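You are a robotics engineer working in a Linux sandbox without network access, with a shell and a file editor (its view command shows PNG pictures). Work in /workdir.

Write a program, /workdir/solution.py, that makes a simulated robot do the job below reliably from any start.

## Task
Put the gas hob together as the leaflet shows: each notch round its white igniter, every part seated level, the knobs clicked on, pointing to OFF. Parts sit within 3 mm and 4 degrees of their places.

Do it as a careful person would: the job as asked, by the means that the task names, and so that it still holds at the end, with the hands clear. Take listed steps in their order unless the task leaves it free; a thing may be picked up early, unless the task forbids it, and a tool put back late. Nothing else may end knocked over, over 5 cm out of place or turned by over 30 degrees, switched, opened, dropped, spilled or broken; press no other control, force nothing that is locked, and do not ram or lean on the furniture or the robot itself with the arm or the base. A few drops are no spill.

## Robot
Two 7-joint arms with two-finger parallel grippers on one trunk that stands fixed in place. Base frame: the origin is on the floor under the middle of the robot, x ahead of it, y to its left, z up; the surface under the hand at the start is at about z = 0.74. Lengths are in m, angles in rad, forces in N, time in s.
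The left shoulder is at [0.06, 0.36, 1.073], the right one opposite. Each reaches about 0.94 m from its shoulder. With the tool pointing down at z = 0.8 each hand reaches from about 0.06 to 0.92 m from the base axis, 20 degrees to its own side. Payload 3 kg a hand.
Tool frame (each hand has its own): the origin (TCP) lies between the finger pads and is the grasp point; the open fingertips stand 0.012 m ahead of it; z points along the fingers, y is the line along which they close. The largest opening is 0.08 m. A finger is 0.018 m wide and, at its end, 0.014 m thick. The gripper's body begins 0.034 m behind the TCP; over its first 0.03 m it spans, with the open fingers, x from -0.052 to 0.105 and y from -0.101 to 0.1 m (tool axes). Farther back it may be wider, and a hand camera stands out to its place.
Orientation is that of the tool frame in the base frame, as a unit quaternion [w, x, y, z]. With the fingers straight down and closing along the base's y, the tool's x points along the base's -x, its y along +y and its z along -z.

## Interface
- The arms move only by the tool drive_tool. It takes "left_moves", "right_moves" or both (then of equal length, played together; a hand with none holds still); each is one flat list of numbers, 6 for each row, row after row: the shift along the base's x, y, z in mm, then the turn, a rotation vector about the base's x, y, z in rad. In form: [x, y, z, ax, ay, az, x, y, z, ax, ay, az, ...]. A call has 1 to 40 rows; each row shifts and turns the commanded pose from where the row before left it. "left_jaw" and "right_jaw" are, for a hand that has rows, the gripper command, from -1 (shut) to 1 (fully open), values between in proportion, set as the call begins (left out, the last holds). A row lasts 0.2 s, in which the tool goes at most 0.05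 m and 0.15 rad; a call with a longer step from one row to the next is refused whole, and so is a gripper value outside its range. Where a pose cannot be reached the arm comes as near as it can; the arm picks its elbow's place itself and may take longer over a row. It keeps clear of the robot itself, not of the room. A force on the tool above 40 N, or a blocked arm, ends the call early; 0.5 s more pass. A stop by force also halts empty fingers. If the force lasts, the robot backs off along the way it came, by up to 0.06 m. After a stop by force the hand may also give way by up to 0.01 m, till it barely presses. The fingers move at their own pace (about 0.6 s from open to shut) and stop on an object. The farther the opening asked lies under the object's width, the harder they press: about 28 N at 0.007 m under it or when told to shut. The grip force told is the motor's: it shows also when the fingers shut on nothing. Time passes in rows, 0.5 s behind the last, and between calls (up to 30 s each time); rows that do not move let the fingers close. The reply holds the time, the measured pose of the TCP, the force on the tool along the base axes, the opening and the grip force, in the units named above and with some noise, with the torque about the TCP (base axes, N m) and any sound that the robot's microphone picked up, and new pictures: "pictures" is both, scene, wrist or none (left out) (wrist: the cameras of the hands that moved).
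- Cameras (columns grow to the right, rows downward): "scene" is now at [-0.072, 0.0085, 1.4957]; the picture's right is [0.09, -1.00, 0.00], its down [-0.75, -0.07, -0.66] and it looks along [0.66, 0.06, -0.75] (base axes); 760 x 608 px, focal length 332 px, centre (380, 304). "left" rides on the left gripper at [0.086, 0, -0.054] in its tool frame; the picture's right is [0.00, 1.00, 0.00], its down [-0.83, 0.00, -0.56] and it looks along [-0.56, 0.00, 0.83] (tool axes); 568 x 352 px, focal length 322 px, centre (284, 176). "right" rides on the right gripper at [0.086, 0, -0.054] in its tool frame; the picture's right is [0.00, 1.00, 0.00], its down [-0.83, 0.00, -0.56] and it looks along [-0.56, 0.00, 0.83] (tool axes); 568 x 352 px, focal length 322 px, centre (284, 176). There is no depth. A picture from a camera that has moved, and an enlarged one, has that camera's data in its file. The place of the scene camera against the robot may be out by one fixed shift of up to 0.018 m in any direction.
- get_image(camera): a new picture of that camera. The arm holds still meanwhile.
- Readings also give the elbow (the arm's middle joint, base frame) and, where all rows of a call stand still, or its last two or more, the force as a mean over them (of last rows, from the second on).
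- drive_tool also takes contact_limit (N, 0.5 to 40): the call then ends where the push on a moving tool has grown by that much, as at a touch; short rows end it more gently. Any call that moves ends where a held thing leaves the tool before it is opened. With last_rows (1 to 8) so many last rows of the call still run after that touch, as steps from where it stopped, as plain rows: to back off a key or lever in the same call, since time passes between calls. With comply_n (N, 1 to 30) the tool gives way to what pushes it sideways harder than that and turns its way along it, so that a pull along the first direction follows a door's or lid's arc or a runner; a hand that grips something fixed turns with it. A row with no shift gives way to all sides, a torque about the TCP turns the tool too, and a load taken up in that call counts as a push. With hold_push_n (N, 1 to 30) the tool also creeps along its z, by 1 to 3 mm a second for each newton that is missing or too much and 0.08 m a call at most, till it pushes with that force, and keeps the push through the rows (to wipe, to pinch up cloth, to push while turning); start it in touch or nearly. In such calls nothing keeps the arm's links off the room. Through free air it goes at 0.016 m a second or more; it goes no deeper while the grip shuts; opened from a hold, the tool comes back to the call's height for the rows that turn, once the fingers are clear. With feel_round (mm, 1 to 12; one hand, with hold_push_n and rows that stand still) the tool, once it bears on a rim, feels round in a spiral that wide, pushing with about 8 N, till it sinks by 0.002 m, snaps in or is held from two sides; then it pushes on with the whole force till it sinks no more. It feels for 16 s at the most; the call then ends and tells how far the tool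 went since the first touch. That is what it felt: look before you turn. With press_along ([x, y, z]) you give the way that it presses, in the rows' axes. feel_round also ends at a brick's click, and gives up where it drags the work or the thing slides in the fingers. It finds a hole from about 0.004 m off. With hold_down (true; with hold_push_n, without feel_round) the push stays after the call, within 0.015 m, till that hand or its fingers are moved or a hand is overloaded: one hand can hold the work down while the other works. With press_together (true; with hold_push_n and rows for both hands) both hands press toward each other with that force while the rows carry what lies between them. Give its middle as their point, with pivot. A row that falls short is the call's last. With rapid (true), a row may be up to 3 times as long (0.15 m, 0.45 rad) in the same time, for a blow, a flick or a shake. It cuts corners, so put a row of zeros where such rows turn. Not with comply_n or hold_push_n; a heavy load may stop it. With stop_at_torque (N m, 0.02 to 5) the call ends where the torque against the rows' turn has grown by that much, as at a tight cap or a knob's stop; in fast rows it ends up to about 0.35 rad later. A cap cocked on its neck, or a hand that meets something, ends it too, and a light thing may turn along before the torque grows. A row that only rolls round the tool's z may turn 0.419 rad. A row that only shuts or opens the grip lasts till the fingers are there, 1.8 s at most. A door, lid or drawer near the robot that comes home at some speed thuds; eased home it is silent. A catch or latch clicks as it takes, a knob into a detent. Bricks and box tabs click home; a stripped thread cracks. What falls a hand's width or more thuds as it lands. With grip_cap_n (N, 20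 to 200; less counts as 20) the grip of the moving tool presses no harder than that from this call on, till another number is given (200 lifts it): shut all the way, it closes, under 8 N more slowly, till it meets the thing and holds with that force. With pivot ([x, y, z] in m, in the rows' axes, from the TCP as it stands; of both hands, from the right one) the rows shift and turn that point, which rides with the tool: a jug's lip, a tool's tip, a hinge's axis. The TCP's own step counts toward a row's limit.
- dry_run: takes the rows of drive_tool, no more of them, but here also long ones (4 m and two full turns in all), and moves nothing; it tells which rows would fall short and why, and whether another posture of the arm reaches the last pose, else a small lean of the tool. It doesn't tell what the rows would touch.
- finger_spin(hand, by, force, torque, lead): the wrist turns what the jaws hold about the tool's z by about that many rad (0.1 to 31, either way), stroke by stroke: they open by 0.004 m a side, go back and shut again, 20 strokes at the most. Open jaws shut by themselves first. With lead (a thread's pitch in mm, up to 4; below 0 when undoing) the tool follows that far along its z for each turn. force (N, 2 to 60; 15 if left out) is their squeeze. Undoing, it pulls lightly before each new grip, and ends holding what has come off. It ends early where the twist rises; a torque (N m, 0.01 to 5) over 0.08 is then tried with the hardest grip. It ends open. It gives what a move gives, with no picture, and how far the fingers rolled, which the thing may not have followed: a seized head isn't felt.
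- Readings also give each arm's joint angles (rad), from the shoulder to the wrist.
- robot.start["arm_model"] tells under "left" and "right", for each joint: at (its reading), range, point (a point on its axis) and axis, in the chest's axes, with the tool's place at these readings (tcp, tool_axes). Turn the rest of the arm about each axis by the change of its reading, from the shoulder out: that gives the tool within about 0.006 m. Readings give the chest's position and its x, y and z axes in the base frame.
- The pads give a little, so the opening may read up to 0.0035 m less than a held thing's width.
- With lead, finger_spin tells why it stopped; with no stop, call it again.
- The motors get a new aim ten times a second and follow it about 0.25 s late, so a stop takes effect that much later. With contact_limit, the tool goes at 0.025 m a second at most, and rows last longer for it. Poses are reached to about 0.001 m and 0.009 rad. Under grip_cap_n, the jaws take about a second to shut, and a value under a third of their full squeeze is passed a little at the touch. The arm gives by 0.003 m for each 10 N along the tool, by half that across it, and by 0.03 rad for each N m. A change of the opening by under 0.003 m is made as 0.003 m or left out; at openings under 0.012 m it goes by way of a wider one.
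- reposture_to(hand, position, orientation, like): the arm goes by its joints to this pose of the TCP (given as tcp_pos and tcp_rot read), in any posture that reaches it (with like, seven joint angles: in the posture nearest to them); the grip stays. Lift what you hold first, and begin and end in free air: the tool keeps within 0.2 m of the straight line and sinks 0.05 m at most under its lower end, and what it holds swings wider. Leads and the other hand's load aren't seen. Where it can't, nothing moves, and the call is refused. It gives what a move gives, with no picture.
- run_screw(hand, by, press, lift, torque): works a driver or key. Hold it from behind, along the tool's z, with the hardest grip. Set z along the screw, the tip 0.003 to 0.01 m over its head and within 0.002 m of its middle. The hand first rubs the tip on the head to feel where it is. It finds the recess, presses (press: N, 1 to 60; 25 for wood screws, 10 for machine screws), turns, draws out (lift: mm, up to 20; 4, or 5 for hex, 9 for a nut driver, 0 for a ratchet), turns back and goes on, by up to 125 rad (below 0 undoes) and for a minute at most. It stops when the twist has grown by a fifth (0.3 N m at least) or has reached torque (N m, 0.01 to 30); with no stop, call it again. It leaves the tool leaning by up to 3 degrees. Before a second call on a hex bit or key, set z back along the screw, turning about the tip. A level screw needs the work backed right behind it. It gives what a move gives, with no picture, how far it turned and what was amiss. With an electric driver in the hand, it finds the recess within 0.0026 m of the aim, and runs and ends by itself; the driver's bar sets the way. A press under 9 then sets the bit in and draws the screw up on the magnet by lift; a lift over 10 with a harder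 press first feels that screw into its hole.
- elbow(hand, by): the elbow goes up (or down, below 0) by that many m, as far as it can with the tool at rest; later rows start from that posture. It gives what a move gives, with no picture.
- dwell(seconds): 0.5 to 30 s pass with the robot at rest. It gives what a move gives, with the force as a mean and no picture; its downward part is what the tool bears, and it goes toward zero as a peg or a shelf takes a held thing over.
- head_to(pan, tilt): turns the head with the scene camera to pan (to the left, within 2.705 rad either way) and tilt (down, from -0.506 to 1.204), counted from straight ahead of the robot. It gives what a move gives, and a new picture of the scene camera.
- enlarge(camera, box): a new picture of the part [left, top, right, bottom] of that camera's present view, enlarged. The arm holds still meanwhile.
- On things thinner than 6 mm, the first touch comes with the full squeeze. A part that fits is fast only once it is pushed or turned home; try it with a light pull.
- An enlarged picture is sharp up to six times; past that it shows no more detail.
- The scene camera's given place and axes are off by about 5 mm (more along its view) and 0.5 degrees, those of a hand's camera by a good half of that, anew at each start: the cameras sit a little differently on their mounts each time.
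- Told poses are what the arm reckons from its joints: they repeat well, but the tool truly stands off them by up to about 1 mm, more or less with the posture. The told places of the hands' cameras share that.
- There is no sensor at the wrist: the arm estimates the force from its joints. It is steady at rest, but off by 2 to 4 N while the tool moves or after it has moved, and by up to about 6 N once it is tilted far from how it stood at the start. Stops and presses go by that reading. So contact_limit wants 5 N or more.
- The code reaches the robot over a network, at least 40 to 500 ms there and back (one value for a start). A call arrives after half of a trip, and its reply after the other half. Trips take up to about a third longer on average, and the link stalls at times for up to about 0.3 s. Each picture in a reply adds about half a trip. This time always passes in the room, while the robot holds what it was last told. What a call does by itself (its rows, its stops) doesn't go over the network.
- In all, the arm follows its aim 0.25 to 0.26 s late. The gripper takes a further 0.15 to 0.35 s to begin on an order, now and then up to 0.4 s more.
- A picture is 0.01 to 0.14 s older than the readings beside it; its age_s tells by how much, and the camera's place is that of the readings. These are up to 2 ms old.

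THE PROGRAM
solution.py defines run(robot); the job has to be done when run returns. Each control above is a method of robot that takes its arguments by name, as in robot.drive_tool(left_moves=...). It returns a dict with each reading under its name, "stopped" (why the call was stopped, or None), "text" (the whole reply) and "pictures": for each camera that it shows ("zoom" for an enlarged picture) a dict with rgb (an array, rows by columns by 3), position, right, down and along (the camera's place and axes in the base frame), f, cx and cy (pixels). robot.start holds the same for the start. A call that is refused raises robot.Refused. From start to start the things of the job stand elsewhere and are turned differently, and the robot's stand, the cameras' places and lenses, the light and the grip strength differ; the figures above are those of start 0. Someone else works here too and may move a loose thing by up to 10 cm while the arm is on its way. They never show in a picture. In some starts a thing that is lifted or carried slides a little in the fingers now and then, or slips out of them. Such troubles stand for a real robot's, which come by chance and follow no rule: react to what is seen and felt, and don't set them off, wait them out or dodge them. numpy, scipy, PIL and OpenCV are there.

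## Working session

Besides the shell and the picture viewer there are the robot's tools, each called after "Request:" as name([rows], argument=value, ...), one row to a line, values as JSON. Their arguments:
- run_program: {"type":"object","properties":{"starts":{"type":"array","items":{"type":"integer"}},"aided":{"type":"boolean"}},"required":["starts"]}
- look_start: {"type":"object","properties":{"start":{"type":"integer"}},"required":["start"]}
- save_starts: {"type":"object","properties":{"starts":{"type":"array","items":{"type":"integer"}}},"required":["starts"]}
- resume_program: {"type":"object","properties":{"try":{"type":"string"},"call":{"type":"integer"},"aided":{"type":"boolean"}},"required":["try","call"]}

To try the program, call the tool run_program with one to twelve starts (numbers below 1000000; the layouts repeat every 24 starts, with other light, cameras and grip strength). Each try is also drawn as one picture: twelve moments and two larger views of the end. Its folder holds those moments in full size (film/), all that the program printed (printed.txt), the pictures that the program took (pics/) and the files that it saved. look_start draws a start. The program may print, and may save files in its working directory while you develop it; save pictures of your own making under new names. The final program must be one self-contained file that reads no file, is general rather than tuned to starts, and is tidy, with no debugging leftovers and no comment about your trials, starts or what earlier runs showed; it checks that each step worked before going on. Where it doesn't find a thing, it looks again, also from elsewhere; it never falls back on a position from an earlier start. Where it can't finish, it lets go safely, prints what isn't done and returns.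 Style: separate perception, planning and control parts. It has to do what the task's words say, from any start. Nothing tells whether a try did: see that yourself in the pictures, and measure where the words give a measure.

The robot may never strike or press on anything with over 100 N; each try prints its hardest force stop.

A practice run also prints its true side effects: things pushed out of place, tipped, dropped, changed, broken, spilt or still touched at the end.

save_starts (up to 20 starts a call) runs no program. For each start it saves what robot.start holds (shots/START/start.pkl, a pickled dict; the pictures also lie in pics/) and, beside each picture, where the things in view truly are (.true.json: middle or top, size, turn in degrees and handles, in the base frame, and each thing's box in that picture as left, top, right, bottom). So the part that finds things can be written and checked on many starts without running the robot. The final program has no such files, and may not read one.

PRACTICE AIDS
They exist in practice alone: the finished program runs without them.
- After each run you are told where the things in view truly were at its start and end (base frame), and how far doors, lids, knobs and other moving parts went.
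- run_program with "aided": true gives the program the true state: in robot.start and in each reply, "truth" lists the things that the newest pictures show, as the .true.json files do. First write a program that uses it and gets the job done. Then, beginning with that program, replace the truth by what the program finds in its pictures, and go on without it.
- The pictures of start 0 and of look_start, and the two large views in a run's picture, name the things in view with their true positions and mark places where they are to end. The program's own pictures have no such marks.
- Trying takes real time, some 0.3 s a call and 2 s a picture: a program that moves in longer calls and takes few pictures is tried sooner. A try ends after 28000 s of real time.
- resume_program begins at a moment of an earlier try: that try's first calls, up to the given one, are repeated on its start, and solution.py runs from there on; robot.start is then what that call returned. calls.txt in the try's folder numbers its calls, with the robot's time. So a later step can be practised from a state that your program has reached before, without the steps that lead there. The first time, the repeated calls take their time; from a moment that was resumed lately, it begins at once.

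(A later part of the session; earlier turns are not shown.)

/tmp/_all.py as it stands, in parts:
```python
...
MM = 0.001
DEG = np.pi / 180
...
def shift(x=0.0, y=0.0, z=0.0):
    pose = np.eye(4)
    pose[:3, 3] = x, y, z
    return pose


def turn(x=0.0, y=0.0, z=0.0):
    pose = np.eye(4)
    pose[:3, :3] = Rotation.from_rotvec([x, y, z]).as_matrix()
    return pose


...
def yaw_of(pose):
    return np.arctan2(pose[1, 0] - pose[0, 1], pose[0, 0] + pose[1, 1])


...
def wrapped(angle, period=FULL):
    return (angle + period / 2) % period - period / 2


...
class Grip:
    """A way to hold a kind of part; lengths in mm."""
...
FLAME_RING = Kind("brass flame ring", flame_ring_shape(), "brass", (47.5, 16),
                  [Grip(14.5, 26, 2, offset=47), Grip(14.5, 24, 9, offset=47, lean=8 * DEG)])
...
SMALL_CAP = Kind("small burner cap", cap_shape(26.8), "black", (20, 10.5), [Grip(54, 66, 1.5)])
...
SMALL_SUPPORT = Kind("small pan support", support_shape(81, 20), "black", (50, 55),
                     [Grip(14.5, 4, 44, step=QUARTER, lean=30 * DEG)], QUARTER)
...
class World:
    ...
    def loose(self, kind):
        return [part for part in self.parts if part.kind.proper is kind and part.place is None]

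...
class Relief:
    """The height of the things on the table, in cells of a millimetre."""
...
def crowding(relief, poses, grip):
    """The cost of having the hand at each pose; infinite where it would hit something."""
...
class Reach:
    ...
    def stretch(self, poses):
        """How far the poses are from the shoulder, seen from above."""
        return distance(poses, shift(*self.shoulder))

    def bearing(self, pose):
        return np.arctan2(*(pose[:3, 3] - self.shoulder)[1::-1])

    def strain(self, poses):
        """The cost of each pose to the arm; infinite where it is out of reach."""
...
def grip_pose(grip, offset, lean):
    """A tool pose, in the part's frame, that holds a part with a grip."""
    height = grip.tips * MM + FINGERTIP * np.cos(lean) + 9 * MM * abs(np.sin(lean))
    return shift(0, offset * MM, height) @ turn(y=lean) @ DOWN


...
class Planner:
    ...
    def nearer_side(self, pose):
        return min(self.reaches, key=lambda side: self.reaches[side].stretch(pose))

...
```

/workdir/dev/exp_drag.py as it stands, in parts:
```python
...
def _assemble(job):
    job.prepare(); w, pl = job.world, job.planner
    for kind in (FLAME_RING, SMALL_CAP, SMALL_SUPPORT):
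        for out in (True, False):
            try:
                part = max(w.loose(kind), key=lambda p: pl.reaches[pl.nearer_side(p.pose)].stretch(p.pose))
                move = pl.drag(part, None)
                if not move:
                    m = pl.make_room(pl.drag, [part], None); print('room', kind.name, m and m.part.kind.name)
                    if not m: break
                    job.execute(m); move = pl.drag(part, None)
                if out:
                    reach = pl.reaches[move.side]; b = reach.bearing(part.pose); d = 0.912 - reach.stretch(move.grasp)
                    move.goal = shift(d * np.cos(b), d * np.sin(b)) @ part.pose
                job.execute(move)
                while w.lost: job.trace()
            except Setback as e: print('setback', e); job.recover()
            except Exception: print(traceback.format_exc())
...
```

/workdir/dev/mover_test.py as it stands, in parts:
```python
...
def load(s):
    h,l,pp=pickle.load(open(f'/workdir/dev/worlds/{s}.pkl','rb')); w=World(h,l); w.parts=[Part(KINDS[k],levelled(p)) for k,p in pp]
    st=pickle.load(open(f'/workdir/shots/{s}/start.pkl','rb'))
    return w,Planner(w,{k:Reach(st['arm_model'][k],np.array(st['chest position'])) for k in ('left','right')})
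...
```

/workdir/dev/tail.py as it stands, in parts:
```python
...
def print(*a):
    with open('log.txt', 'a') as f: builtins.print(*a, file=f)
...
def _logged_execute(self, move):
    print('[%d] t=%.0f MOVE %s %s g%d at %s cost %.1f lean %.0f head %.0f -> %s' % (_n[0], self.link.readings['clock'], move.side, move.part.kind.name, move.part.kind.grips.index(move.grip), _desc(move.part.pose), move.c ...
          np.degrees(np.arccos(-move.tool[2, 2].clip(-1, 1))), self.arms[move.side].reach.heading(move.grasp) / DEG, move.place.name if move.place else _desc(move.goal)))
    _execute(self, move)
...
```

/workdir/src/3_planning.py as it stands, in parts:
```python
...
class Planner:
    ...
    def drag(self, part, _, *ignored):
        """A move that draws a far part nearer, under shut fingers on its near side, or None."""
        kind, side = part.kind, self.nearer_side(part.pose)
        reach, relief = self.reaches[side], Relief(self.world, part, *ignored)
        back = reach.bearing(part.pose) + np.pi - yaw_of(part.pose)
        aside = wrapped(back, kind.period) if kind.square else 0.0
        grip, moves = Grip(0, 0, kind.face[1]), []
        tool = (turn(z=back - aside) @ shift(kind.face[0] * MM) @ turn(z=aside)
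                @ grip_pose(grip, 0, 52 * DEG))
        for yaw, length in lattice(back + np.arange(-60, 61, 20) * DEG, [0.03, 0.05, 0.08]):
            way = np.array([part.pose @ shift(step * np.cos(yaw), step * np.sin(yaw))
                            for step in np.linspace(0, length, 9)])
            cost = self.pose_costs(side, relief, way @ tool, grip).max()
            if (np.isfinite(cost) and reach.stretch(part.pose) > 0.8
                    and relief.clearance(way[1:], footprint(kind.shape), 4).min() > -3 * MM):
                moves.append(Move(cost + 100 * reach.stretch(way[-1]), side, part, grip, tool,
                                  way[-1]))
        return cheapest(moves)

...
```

Request:
run_program(starts=[0,1,2,5], aided=true)

```text
start 0: the program ran to its end; ended at 121 s after 44 calls; force stops 0; side effects: none; picture: runs/032_start0/film.png
truly, at the start (base frame, m): wok burner base middle [0.664, -0.23, 0.752], turned -58.0 degrees; brass flame ring middle [0.781, 0.656, 0.748], turned -101.0 degrees; black ring cap middle [0.636, 0.69, 0.745], turned -100.0 degrees; brass inner crown middle [0.474, -0.2, 0.749], turned -64.0 degrees; wok burner cap middle [0.502, -0.269, 0.746], turned -93.0 degrees; large burner crown middle [0.64, -0.365, 0.75], turned -128.0 degrees; large burner cap middle [0.764, -0.434, 0.746], turned -95.0 degrees; small burner crown middle [0.615, -0.474, 0.75], turned -120.0 degrees; small burner cap middle [0.901, -0.4, 0.746], turned -93.0 degrees; knob bezel middle [0.416, -0.306, 0.744], turned -108.0 degrees; knob bezel middle [0.429, -0.408, 0.744], turned -94.0 degrees; knob bezel middle [0.434, -0.491, 0.744], turned -108.0 degrees; large pan support middle [0.518, 0.449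, 0.768], turned -84.0 degrees; small pan support middle [0.844, 0.451, 0.768], turned -69.0 degrees; small pan support middle [0.909, -0.244, 0.768], turned -78.0 degrees; coffee pot ring middle [0.483, 0.642, 0.746], turned -89.0 degrees
truly, at the end (base frame, m): wok burner base middle [0.664, -0.23, 0.752], turned -58.0 degrees; brass flame ring middle [0.781, 0.656, 0.748], turned -101.0 degrees; black ring cap middle [0.636, 0.69, 0.745], turned -100.0 degrees; brass inner crown middle [0.474, -0.2, 0.749], turned -64.0 degrees; wok burner cap middle [0.502, -0.269, 0.746], turned -93.0 degrees; large burner crown middle [0.64, -0.365, 0.75], turned -128.0 degrees; large burner cap middle [0.764, -0.434, 0.746], turned -95.0 degrees; small burner crown middle [0.615, -0.474, 0.75], turned -120.0 degrees; small burner cap middle [0.901, -0.4, 0.746], turned -93.0 degrees; knob bezel middle [0.416, -0.306, 0.744], turned -108.0 degrees; knob bezel middle [0.429, -0.408, 0.744], turned -94.0 degrees; knob bezel middle [0.434, -0.491, 0.744], turned -108.0 degrees; large pan support middle [0.518, 0.449, 0.768], turned -84.0 degrees; small pan support middle [0.844, 0.451, 0.768], turned -69.0 degrees; small pan support middle [0.909, -0.244, 0.768], turned -78.0 degrees; coffee pot ring middle [0.483, 0.642, 0.746], turned -89.0 degrees

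start 1: the program ran to its end; ended at 107 s after 39 calls; force stops 0; side effects: none; picture: runs/032_start1/film.png
truly, at the start (base frame, m): wok burner base middle [0.629, -0.222, 0.752], turned -55.0 degrees; brass flame ring middle [0.867, 0.641, 0.748], turned -105.0 degrees; black ring cap middle [0.633, 0.692, 0.745], turned -103.0 degrees; brass inner crown middle [0.457, -0.173, 0.749], turned -61.0 degrees; wok burner cap middle [0.445, -0.237, 0.746], turned -81.0 degrees; large burner crown middle [0.64, -0.365, 0.75], turned -128.0 degrees; large burner cap middle [0.767, -0.422, 0.746], turned -79.0 degrees; small burner crown middle [0.61, -0.48, 0.75], turned -129.0 degrees; small burner cap middle [0.89, -0.397, 0.746], turned -111.0 degrees; knob bezel middle [0.412, -0.304, 0.744], turned -81.0 degrees; knob bezel middle [0.412, -0.378, 0.744], turned -98.0 degrees; knob bezel middle [0.412, -0.495, 0.744], turned -88.0 degrees; large pan support middle [0.5, 0.457, 0.768], turned -80.0 degrees; small pan support middle [0.827, 0.461, 0.768], turned -90.0 degrees; small pan support middle [0.901, -0.235, 0.768], turned -99.0 degrees; coffee pot ring middle [0.472, 0.665, 0.746], turned -79.0 degrees
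truly, at the end (base frame, m): wok burner base middle [0.629, -0.222, 0.752], turned -55.0 degrees; brass flame ring middle [0.867, 0.641, 0.748], turned -105.0 degrees; black ring cap middle [0.633, 0.692, 0.745], turned -103.0 degrees; brass inner crown middle [0.457, -0.173, 0.749], turned -61.0 degrees; wok burner cap middle [0.445, -0.237, 0.746], turned -81.0 degrees; large burner crown middle [0.64, -0.365, 0.75], turned -128.0 degrees; large burner cap middle [0.767, -0.422, 0.746], turned -79.0 degrees; small burner crown middle [0.61, -0.48, 0.75], turned -129.0 degrees; small burner cap middle [0.89, -0.397, 0.746], turned -111.0 degrees; knob bezel middle [0.412, -0.304, 0.744], turned -81.0 degrees; knob bezel middle [0.412, -0.378, 0.744], turned -98.0 degrees; knob bezel middle [0.412, -0.495, 0.744], turned -88.0 degrees; large pan support middle [0.5, 0.457, 0.768], turned -80.0 degrees; small pan support middle [0.827, 0.461, 0.768], turned -90.0 degrees; small pan support middle [0.901, -0.235, 0.768], turned -99.0 degrees; coffee pot ring middle [0.472, 0.665, 0.746], turned -79.0 degrees

start 2: the program ran to its end; ended at 113 s after 41 calls; force stops 0; side effects: none; picture: runs/032_start2/film.png
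truly, at the start (base frame, m): wok burner base middle [0.667, -0.18, 0.752], turned -66.0 degrees; brass flame ring middle [0.835, 0.728, 0.748], turned -97.0 degrees; black ring cap middle [0.699, 0.71, 0.745], turned -89.0 degrees; brass inner crown middle [0.441, -0.117, 0.749], turned -89.0 degrees; wok burner cap middle [0.535, -0.142, 0.746], turned -99.0 degrees; large burner crown middle [0.69, -0.315, 0.75], turned -128.0 degrees; large burner cap middle [0.816, -0.397, 0.746], turned -101.0 degrees; small burner crown middle [0.672, -0.453, 0.75], turned -151.0 degrees; small burner cap middle [0.911, -0.374, 0.746], turned -81.0 degrees; knob bezel middle [0.444, -0.177, 0.744], turned -93.0 degrees; knob bezel middle [0.457, -0.255, 0.744], turned -125.0 degrees; knob bezel middle [0.491, -0.365, 0.744], turned -100.0 degrees; large pan support middle [0.593, 0.499, 0.768], turned -86.0 degrees; small pan support middle [0.865, 0.503, 0.768], turned -80.0 degrees; small pan support middle [0.905, -0.205, 0.768], turned -105.0 degrees; coffee pot ring middle [0.514, 0.704, 0.746], turned -112.0 degrees
truly, at the end (base frame, m): wok burner base middle [0.667, -0.18, 0.752], turned -66.0 degrees; brass flame ring middle [0.835, 0.728, 0.748], turned -97.0 degrees; black ring cap middle [0.699, 0.71, 0.745], turned -89.0 degrees; brass inner crown middle [0.441, -0.117, 0.749], turned -89.0 degrees; wok burner cap middle [0.535, -0.142, 0.746], turned -99.0 degrees; large burner crown middle [0.69, -0.315, 0.75], turned -128.0 degrees; large burner cap middle [0.816, -0.397, 0.746], turned -101.0 degrees; small burner crown middle [0.672, -0.453, 0.75], turned -151.0 degrees; small burner cap middle [0.911, -0.374, 0.746], turned -81.0 degrees; knob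 bezel middle [0.444, -0.177, 0.744], turned -93.0 degrees; knob bezel middle [0.457, -0.255, 0.744], turned -125.0 degrees; knob bezel middle [0.491, -0.365, 0.744], turned -100.0 degrees; large pan support middle [0.593, 0.499, 0.768], turned -86.0 degrees; small pan support middle [0.865, 0.503, 0.768], turned -80.0 degrees; small pan support middle [0.905, -0.205, 0.768], turned -105.0 degrees; coffee pot ring middle [0.514, 0.704, 0.746], turned -112.0 degrees

start 5: the program ran to its end; ended at 107 s after 42 calls; force stops 0; side effects: none; picture: runs/032_start5/film.png
truly, at the start (base frame, m): wok burner base middle [0.63, -0.217, 0.752], turned -69.0 degrees; brass flame ring middle [0.753, 0.642, 0.748], turned -89.0 degrees; black ring cap middle [0.618, 0.63, 0.745], turned -87.0 degrees; brass inner crown middle [0.428, -0.185, 0.749], turned -107.0 degrees; wok burner cap middle [0.433, -0.259, 0.746], turned -79.0 degrees; large burner crown middle [0.623, -0.368, 0.75], turned -110.0 degrees; large burner cap middle [0.76, -0.425, 0.746], turned -96.0 degrees; small burner crown middle [0.657, -0.473, 0.75], turned -117.0 degrees; small burner cap middle [0.927, -0.403, 0.746], turned -65.0 degrees; knob bezel middle [0.457, -0.33, 0.744], turned -80.0 degrees; knob bezel middle [0.43, -0.404, 0.744], turned -122.0 degrees; knob bezel middle [0.439, -0.527, 0.744], turned -82.0 degrees; large pan support middle [0.534, 0.451, 0.768], turned -89.0 degrees; small pan support middle [0.818, 0.445, 0.768], turned -100.0 degrees; small pan support middle [0.829, -0.259, 0.768], turned -85.0 degrees; coffee pot ring middle [0.446, 0.646, 0.746], turned -120.0 degrees
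truly, at the end (base frame, m): wok burner base middle [0.63, -0.217, 0.752], turned -69.0 degrees; brass flame ring middle [0.753, 0.642, 0.748], turned -89.0 degrees; black ring cap middle [0.618, 0.63, 0.745], turned -87.0 degrees; brass inner crown middle [0.428, -0.185, 0.749], turned -107.0 degrees; wok burner cap middle [0.433, -0.259, 0.746], turned -79.0 degrees; large burner crown middle [0.623, -0.368, 0.75], turned -110.0 degrees; large burner cap middle [0.76, -0.425, 0.746], turned -96.0 degrees; small burner crown middle [0.657, -0.473, 0.75], turned -117.0 degrees; small burner cap middle [0.927, -0.403, 0.746], turned -65.0 degrees; knob bezel middle [0.457, -0.33, 0.744], turned -80.0 degrees; knob bezel middle [0.43, -0.404, 0.744], turned -122.0 degrees; knob bezel middle [0.439, -0.527, 0.744], turned -82.0 degrees; large pan support middle [0.534, 0.451, 0.768], turned -89.0 degrees; small pan support middle [0.818, 0.445, 0.768], turned -100.0 degrees; small pan support middle [0.829, -0.259, 0.768], turned -85.0 degrees; coffee pot ring middle [0.446, 0.646, 0.746], turned -120.0 degrees
```

```bash
cd /workdir; for s in 0 1 2 5; do echo == $s; tail -12 runs/032_start$s/log.txt | cut -c1-170; done
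```

```text
== 0
calib left 1.0 1.2 -3.5 -0.1 -0.1 -0.1 | 619.9 101.2 780.8 y-0.1 t0.0
    [29] REPOSTURE left [-0.578, -0.318, 0.026, 2.206, 0.005, 1.253, -0.555]
calib right 0.2 -1.4 -5.5 -0.2 -0.1 -0.1 | 619.3 100.5 780.4 y0.1 t0.0
found 19 []
room brass flame ring None
room small burner cap None
room small pan support None
Not in place: wok burner base, large burner crown, small burner crown, brass flame ring, brass inner crown, black ring cap, wok burner cap, large burner cap, small burner
ERR - - - - - - - - - - - - - - - -
END cpu 40 mem 476
== 1
calib left 0.7 2.7 -4.7 0.3 0.1 0.1 | 620.1 99.5 779.9 y-0.3 t0.0
    [25] REPOSTURE left [-0.579, -0.318, 0.026, 2.208, 0.009, 1.251, -0.559]
calib right 1.3 -2.9 -1.8 -0.1 -0.1 -0.1 | 620.4 99.7 780.4 y0.0 t0.0
found 19 []
room brass flame ring None
room small burner cap None
room small pan support None
Not in place: wok burner base, large burner crown, small burner crown, brass flame ring, brass inner crown, black ring cap, wok burner cap, large burner cap, small burner
ERR - - - - - - - - - - - - - - - -
END cpu 33 mem 438
== 2
  File "solution.py", line 2171, in _assemble
    job.execute(move)
    ~~~~~~~~~~~^^^^^^
  File "solution.py", line 2127, in _logged_execute
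    print('[%d] t=%.0f MOVE %s %s g%d at %s cost %.1f lean %.0f head %.0f -> %s' % (_n[0], self.link.readings['clock'], move.side, move.part.kind.name, move.part.kind.gri
                                                                                                                                                        ~~~~~~~~~~~~~~~~~~
ValueError: Grip(width=0, free=0, tips=10.5, offset=0, step=0.2617993877991494, lean=0.7853981633974483) is not in list

room small pan support None
Not in place: wok burner base, large burner crown, small burner crown, brass flame ring, brass inner crown, black ring cap, wok burner cap, large burner cap, small burner
ERR - - - - - - - - - - - - - - - -
END cpu 39 mem 485
== 5
calib left -0.1 1.0 -5.1 -0.1 -0.2 -0.1 | 620.4 100.8 780.8 y0.1 t0.0
    [27] REPOSTURE left [-0.572, -0.319, 0.017, 2.21, 0.003, 1.248, -0.559]
calib right -1.2 0.4 4.0 -0.0 -0.2 -0.1 | 619.9 100.3 780.8 y-0.1 t0.0
found 19 []
room brass flame ring None
room small burner cap None
room small pan support None
Not in place: wok burner base, large burner crown, small burner crown, brass flame ring, brass inner crown, black ring cap, wok burner cap, large burner cap, small burner
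ERR - - - - - - - - - - - - - - - -
END cpu 41 mem 479
```

```bash
cd /workdir; sed -i 's/move.part.kind.grips.index(move.grip), _desc/[*move.part.kind.grips, move.grip].index(move.grip), _desc/' dev/tail.py; cat > /tmp/t.py <<'EOF'
__name__='x'; exec(open('/workdir/dev/mover_test.py').read())
for s in (0,1):
  w,pl=load(s)
  for kind in (FLAME_RING,SMALL_CAP,SMALL_SUPPORT):
    part=max(w.loose(kind), key=lambda p: pl.reaches[pl.nearer_side(p.pose)].stretch(p.pose)); side=pl.nearer_side(part.pose); reach=pl.reaches[side]; rel=Relief(w,part)
    back = reach.bearing(part.pose) + np.pi - yaw_of(part.pose); aside = wrapped(back, kind.period) if kind.square else 0.0
    grip=Grip(0,0,kind.face[1]); print(s,kind.name,'%.3f'%reach.stretch(part.pose))
    for lean in (30,38,45,52):
        tool = (turn(z=back - aside) @ shift(kind.face[0] * MM) @ turn(z=aside) @ grip_pose(grip, 0, lean * DEG))
        way = np.array([part.pose @ shift(step * np.cos(back), step * np.sin(back)) for step in (-0.08,-0.06,-0.04,-0.02,0,0.02,0.04,0.06)])@tool
        print('  ',lean,np.round(reach.stretch(way),3),np.round(reach.strain(way),1),np.round(crowding(rel,way,grip),1))
EOF
python3 /tmp/t.py
```

```text
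0 brass flame ring 0.781
   30 [0.813 0.793 0.773 0.753 0.733 0.713 0.693 0.673] [0.5 0.5 0.5 0.5 0.7 0.9 1.1 1.3] [0. 0. 0. 0. 0. 0. 0. 0.]
   38 [0.813 0.793 0.773 0.753 0.733 0.713 0.693 0.673] [0.6 0.9 1.2 1.4 1.7 1.9 2.1 inf] [0. 0. 0. 0. 0. 0. 0. 0.]
   45 [0.813 0.793 0.773 0.753 0.733 0.713 0.693 0.673] [1.5 1.8 2.  inf inf inf inf inf] [0. 0. 0. 0. 0. 0. 0. 0.]
   52 [0.813 0.793 0.773 0.753 0.733 0.713 0.693 0.673] [2.3 inf inf inf inf inf inf inf] [0. 0. 0. 0. 0. 0. 0. 0.]
0 small burner cap 0.841
   30 [0.901 0.881 0.861 0.841 0.821 0.801 0.781 0.761] [inf inf 2.2 0.8 0.5 0.5 0.5 0.5] [inf inf inf 0.9 0.  0.  0.  0. ]
   38 [0.901 0.881 0.861 0.841 0.821 0.801 0.781 0.761] [inf 3.4 1.4 0.5 0.5 0.8 1.1 1.4] [inf inf inf  0.  0.  0.  0.  0.]
   45 [0.901 0.881 0.861 0.841 0.821 0.801 0.781 0.761] [inf 2.9 1.2 1.  1.4 1.7 2.  2.2] [inf inf inf 0.2 0.2 0.2 0.1 0.1]
   52 [0.901 0.881 0.861 0.841 0.821 0.801 0.781 0.761] [inf 3.3 2.1 1.8 2.1 inf inf inf] [inf inf 1.2 0.7 1.  1.1 1.1 1.1]
0 small pan support 0.856
   30 [0.886 0.866 0.846 0.826 0.806 0.786 0.766 0.746] [inf 1.8 0.6 0.5 0.5 0.5 0.5 0.5] [0. 0. 0. 0. 0. 0. 0. 0.]
   38 [0.886 0.866 0.846 0.826 0.806 0.786 0.766 0.746] [2.7 1.  0.5 0.5 0.6 0.9 1.1 1.4] [0. 0. 0. 0. 0. 0. 0. 0.]
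   45 [0.886 0.866 0.846 0.826 0.806 0.786 0.766 0.746] [2.1 0.8 0.9 1.2 1.5 1.7 2.  2.2] [0. 0. 0. 0. 0. 0. 0. 0.]
   52 [0.886 0.866 0.846 0.826 0.806 0.786 0.766 0.746] [2.3 1.5 1.7 2.  2.3 inf inf inf] [0. 0. 0. 0. 0. 0. 0. 0.]
1 brass flame ring 0.855
   30 [0.887 0.867 0.847 0.827 0.807 0.787 0.767 0.747] [inf 2.8 1.  0.5 0.5 0.5 0.5 0.5] [0.  0.  1.6 inf inf inf 0.4 0. ]
   38 [0.887 0.867 0.847 0.827 0.807 0.787 0.767 0.747] [inf 1.8 0.6 0.5 0.7 1.  1.3 1.5] [0.  0.  inf inf inf 1.2 0.4 0. ]
   45 [0.887 0.867 0.847 0.827 0.807 0.787 0.767 0.747] [3.5 1.4 0.9 1.3 1.6 1.8 2.1 inf] [0.  0.  inf inf inf 1.5 0.  0. ]
   52 [0.887 0.867 0.847 0.827 0.807 0.787 0.767 0.747] [3.6 2.2 1.7 2.  inf inf inf inf] [0.2 0.2 inf inf inf inf 0.2 0.2]
1 small burner cap 0.831
   30 [0.891 0.871 0.851 0.831 0.811 0.791 0.771 0.751] [inf 3.4 1.4 0.5 0.5 0.5 0.5 0.5] [inf inf inf inf 0.9 0.  0.  0. ]
   38 [0.891 0.871 0.851 0.831 0.811 0.791 0.771 0.751] [inf 2.2 0.8 0.5 0.7 1.  1.2 1.5] [inf inf inf inf  0.  0.  0.  0.]
   45 [0.891 0.871 0.851 0.831 0.811 0.791 0.771 0.751] [inf 1.9 1.  1.2 1.5 1.8 2.1 inf] [inf inf inf inf 0.2 0.2 0.2 0.1]
   52 [0.891 0.871 0.851 0.831 0.811 0.791 0.771 0.751] [inf 2.6 1.8 2.  inf inf inf inf] [inf inf inf 1.2 1.1 1.1 1.1 1.1]
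1 small pan support 0.850
   30 [0.882 0.862 0.842 0.822 0.802 0.782 0.762 0.742] [3.6 1.4 0.5 0.5 0.5 0.5 0.5 0.5] [inf  0.  0.  0.  0.  0.  0.  0.]
   38 [0.882 0.862 0.842 0.822 0.802 0.782 0.762 0.742] [2.2 0.7 0.5 0.5 0.6 0.8 1.1 1.3] [0. 0. 0. 0. 0. 0. 0. 0.]
   45 [0.882 0.862 0.842 0.822 0.802 0.782 0.762 0.742] [1.6 0.6 0.8 1.1 1.4 1.7 1.9 2.2] [0. 0. 0. 0. 0. 0. 0. 0.]
   52 [0.882 0.862 0.842 0.822 0.802 0.782 0.762 0.742] [1.9 1.4 1.6 1.9 inf inf inf inf] [0. 0. 0. 0. 0. 0. 0. 0.]
```

```bash
cd /workdir; sed -i 's/@ grip_pose(grip, 0, 52 \* DEG))/@ grip_pose(grip, 0, grip.lean))/' src/3_planning.py; sed -i 's/d = 0.912 - reach/d = 0.883 - reach/' dev/exp_drag.py; python3 dev/build.py dev/tail.py dev/exp_drag.py; cat > /tmp/t.py <<'EOF'
__name__='x'; exec(open('/workdir/dev/mover_test.py').read())
for s in range(12):
  w,pl=load(s); out=[]
  for kind in (FLAME_RING,SMALL_CAP,SMALL_SUPPORT):
    part=max(w.loose(kind), key=lambda p: pl.reaches[pl.nearer_side(p.pose)].stretch(p.pose)); m=pl.drag(part,None); r=pl.reaches[pl.nearer_side(part.pose)]
    out.append('%.3f->%s'%(r.stretch(part.pose),'%.3f'%r.stretch(m.goal) if m else None))
  print(s,out)
EOF
python3 /tmp/t.py
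```

```text
2175 lines
0 ['0.781->None', '0.841->0.781', '0.856->0.806']
1 ['0.855->None', '0.831->0.781', '0.850->0.800']
2 ['0.859->0.822', '0.851->None', '0.858->0.784']
3 ['0.774->None', '0.823->None', '0.804->0.790']
4 ['0.885->None', '0.823->0.776', '0.804->0.789']
5 ['0.749->None', '0.867->None', '0.775->None']
6 ['0.875->0.815', '0.846->0.786', '0.844->0.794']
7 ['0.777->None', '0.875->None', '0.792->None']
8 ['0.840->None', '0.803->0.779', '0.815->0.792']
9 ['0.763->None', '0.883->None', '0.798->None']
10 ['0.849->None', '0.802->None', '0.792->None']
11 ['0.762->None', '0.870->None', '0.818->0.790']
```

Request:
run_program(starts=[1,2,4,6], aided=true)

```text
start 1: the program ran to its end; ended at 285 s after 101 calls; force stops 0; side effects: none; picture: runs/033_start1/film.png
truly, at the start (base frame, m): wok burner base middle [0.629, -0.222, 0.752], turned -55.0 degrees; brass flame ring middle [0.867, 0.641, 0.748], turned -105.0 degrees; black ring cap middle [0.633, 0.692, 0.745], turned -103.0 degrees; brass inner crown middle [0.457, -0.173, 0.749], turned -61.0 degrees; wok burner cap middle [0.445, -0.237, 0.746], turned -81.0 degrees; large burner crown middle [0.64, -0.365, 0.75], turned -128.0 degrees; large burner cap middle [0.767, -0.422, 0.746], turned -79.0 degrees; small burner crown middle [0.61, -0.48, 0.75], turned -129.0 degrees; small burner cap middle [0.89, -0.397, 0.746], turned -111.0 degrees; knob bezel middle [0.412, -0.304, 0.744], turned -81.0 degrees; knob bezel middle [0.412, -0.378, 0.744], turned -98.0 degrees; knob bezel middle [0.412, -0.495, 0.744], turned -88.0 degrees; large pan support middle [0.5, 0.457, 0.768], turned -80.0 degrees; small pan support middle [0.827, 0.461, 0.768], turned -90.0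 degrees; small pan support middle [0.901, -0.235, 0.768], turned -99.0 degrees; coffee pot ring middle [0.472, 0.665, 0.746], turned -79.0 degrees
truly, at the end (base frame, m): wok burner base middle [0.629, -0.222, 0.752], turned -55.0 degrees; brass flame ring middle [0.907, 0.652, 0.748], turned -107.0 degrees; black ring cap middle [0.633, 0.692, 0.745], turned -103.0 degrees; brass inner crown middle [0.457, -0.173, 0.749], turned -61.0 degrees; wok burner cap middle [0.445, -0.237, 0.746], turned -81.0 degrees; large burner crown middle [0.64, -0.365, 0.75], turned -128.0 degrees; large burner cap middle [0.767, -0.422, 0.746], turned -79.0 degrees; small burner crown middle [0.61, -0.48, 0.75], turned -129.0 degrees; small burner cap middle [0.921, -0.398, 0.746], turned -111.0 degrees; knob bezel middle [0.412, -0.304, 0.744], turned -81.0 degrees; knob bezel middle [0.412, -0.378, 0.744], turned -98.0 degrees; knob bezel middle [0.412, -0.495, 0.744], turned -88.0 degrees; large pan support middle [0.5, 0.457, 0.768], turned -80.0 degrees; small pan support middle [0.801, 0.41, 0.768], turned -90.0 degrees; small pan support middle [0.925, -0.235, 0.768], turned -91.0 degrees; coffee pot ring middle [0.472, 0.665, 0.746], turned -79.0 degrees

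start 2: the program ran to its end; ended at 265 s after 85 calls; force stops 0; side effects: none; picture: runs/033_start2/film.png
truly, at the start (base frame, m): wok burner base middle [0.667, -0.18, 0.752], turned -66.0 degrees; brass flame ring middle [0.835, 0.728, 0.748], turned -97.0 degrees; black ring cap middle [0.699, 0.71, 0.745], turned -89.0 degrees; brass inner crown middle [0.441, -0.117, 0.749], turned -89.0 degrees; wok burner cap middle [0.535, -0.142, 0.746], turned -99.0 degrees; large burner crown middle [0.69, -0.315, 0.75], turned -128.0 degrees; large burner cap middle [0.816, -0.397, 0.746], turned -101.0 degrees; small burner crown middle [0.672, -0.453, 0.75], turned -151.0 degrees; small burner cap middle [0.911, -0.374, 0.746], turned -81.0 degrees; knob bezel middle [0.444, -0.177, 0.744], turned -93.0 degrees; knob bezel middle [0.457, -0.255, 0.744], turned -125.0 degrees; knob bezel middle [0.491, -0.365, 0.744], turned -100.0 degrees; large pan support middle [0.593, 0.499, 0.768], turned -86.0 degrees; small pan support middle [0.865, 0.503, 0.768], turned -80.0 degrees; small pan support middle [0.905, -0.205, 0.768], turned -105.0 degrees; coffee pot ring middle [0.514, 0.704, 0.746], turned -112.0 degrees
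truly, at the end (base frame, m): wok burner base middle [0.667, -0.18, 0.752], turned -66.0 degrees; brass flame ring middle [0.895, 0.755, 0.748], turned -97.0 degrees; black ring cap middle [0.699, 0.71, 0.745], turned -89.0 degrees; brass inner crown middle [0.441, -0.117, 0.749], turned -89.0 degrees; wok burner cap middle [0.535, -0.142, 0.746], turned -99.0 degrees; large burner crown middle [0.69, -0.315, 0.75], turned -128.0 degrees; large burner cap middle [0.816, -0.397, 0.746], turned -101.0 degrees; small burner crown middle [0.672, -0.453, 0.75], turned -151.0 degrees; small burner cap middle [0.911, -0.374, 0.746], turned -81.0 degrees; knob bezel middle [0.444, -0.177, 0.744], turned -93.0 degrees; knob bezel middle [0.457, -0.255, 0.744], turned -125.0 degrees; knob bezel middle [0.491, -0.365, 0.744], turned -100.0 degrees; large pan support middle [0.593, 0.499, 0.768], turned -86.0 degrees; small pan support middle [0.865, 0.503, 0.768], turned -80.0 degrees; small pan support middle [0.944, -0.196, 0.768], turned -120.0 degrees; coffee pot ring middle [0.514, 0.704, 0.746], turned -112.0 degrees

start 4: the program ran to its end; ended at 411 s after 131 calls; force stops 0; side effects: none; picture: runs/033_start4/film.png
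truly, at the start (base frame, m): wok burner base middle [0.624, -0.131, 0.752], turned -69.0 degrees; brass flame ring middle [0.854, 0.75, 0.748], turned -102.0 degrees; black ring cap middle [0.646, 0.787, 0.745], turned -85.0 degrees; brass inner crown middle [0.43, -0.07, 0.749], turned -109.0 degrees; wok burner cap middle [0.466, -0.155, 0.746], turned -65.0 degrees; large burner crown middle [0.64, -0.265, 0.75], turned -128.0 degrees; large burner cap middle [0.764, -0.325, 0.746], turned -94.0 degrees; small burner crown middle [0.639, -0.402, 0.75], turned -123.0 degrees; small burner cap middle [0.883, -0.34, 0.746], turned -84.0 degrees; knob bezel middle [0.414, -0.24, 0.744], turned -76.0 degrees; knob bezel middle [0.416, -0.312, 0.744], turned -85.0 degrees; knob bezel middle [0.438, -0.422, 0.744], turned -74.0 degrees; large pan support middle [0.52, 0.572, 0.768], turned -90.0 degrees; small pan support middle [0.792, 0.553, 0.768], turned -105.0 degrees; small pan support middle [0.834, -0.139, 0.768], turned -87.0 degrees; coffee pot ring middle [0.44, 0.772, 0.746], turned -80.0 degrees
truly, at the end (base frame, m): wok burner base middle [0.624, -0.131, 0.752], turned -69.0 degrees; brass flame ring middle [0.881, 0.765, 0.748], turned -98.0 degrees; black ring cap middle [0.646, 0.787, 0.745], turned -85.0 degrees; brass inner crown middle [0.43, -0.07, 0.749], turned -109.0 degrees; wok burner cap middle [0.466, -0.155, 0.746], turned -65.0 degrees; large burner crown middle [0.64, -0.265, 0.75], turned -128.0 degrees; large burner cap middle [0.764, -0.325, 0.746], turned -94.0 degrees; small burner crown middle [0.639, -0.402, 0.75], turned -123.0 degrees; small burner cap middle [0.955, -0.337, 0.746], turned -84.0 degrees; knob bezel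 middle [0.414, -0.24, 0.744], turned -76.0 degrees; knob bezel middle [0.416, -0.312, 0.744], turned -85.0 degrees; knob bezel middle [0.438, -0.422, 0.744], turned -74.0 degrees; large pan support middle [0.52, 0.572, 0.768], turned -90.0 degrees; small pan support middle [0.79, 0.52, 0.768], turned -105.0 degrees; small pan support middle [0.902, -0.115, 0.768], turned -103.0 degrees; coffee pot ring middle [0.44, 0.772, 0.746], turned -80.0 degrees

start 6: the program ran to its end; ended at 397 s after 136 calls; force stops 0; side effects: none; picture: runs/033_start6/film.png
truly, at the start (base frame, m): wok burner base middle [0.668, -0.186, 0.752], turned -79.0 degrees; brass flame ring middle [0.866, 0.697, 0.748], turned -119.0 degrees; black ring cap middle [0.666, 0.726, 0.745], turned -109.0 degrees; brass inner crown middle [0.55, -0.116, 0.749], turned -97.0 degrees; wok burner cap middle [0.497, -0.208, 0.746], turned -112.0 degrees; large burner crown middle [0.69, -0.315, 0.75], turned -128.0 degrees; large burner cap middle [0.809, -0.384, 0.746], turned -95.0 degrees; small burner crown middle [0.673, -0.454, 0.75], turned -136.0 degrees; small burner cap middle [0.905, -0.398, 0.746], turned -111.0 degrees; knob bezel middle [0.472, -0.293, 0.744], turned -104.0 degrees; knob bezel middle [0.507, -0.361, 0.744], turned -90.0 degrees; knob bezel middle [0.491, -0.472, 0.744], turned -68.0 degrees; large pan support middle [0.581, 0.494, 0.768], turned -87.0 degrees; small pan support middle [0.877, 0.504, 0.768], turned -101.0 degrees; small pan support middle [0.889, -0.201, 0.768], turned -100.0 degrees; coffee pot ring middle [0.469, 0.715, 0.746], turned -90.0 degrees
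truly, at the end (base frame, m): wok burner base middle [0.668, -0.186, 0.752], turned -79.0 degrees; brass flame ring middle [0.898, 0.697, 0.748], turned -138.0 degrees; black ring cap middle [0.666, 0.726, 0.745], turned -109.0 degrees; brass inner crown middle [0.55, -0.116, 0.749], turned -97.0 degrees; wok burner cap middle [0.497, -0.208, 0.746], turned -112.0 degrees; large burner crown middle [0.69, -0.315, 0.75], turned -128.0 degrees; large burner cap middle [0.809, -0.384, 0.746], turned -95.0 degrees; small burner crown middle [0.673, -0.454, 0.75], turned -136.0 degrees; small burner cap middle [0.953, -0.396, 0.746], turned -110.0 degrees; knob bezel middle [0.472, -0.293, 0.744], turned -104.0 degrees; knob bezel middle [0.507, -0.361, 0.744], turned -90.0 degrees; knob bezel middle [0.491, -0.472, 0.744], turned -68.0 degrees; large pan support middle [0.581, 0.494, 0.768], turned -87.0 degrees; small pan support middle [0.86, 0.47, 0.768], turned -101.0 degrees; small pan support middle [0.916, -0.157, 0.768], turned -103.0 degrees; coffee pot ring middle [0.469, 0.715, 0.746], turned -90.0 degrees
```

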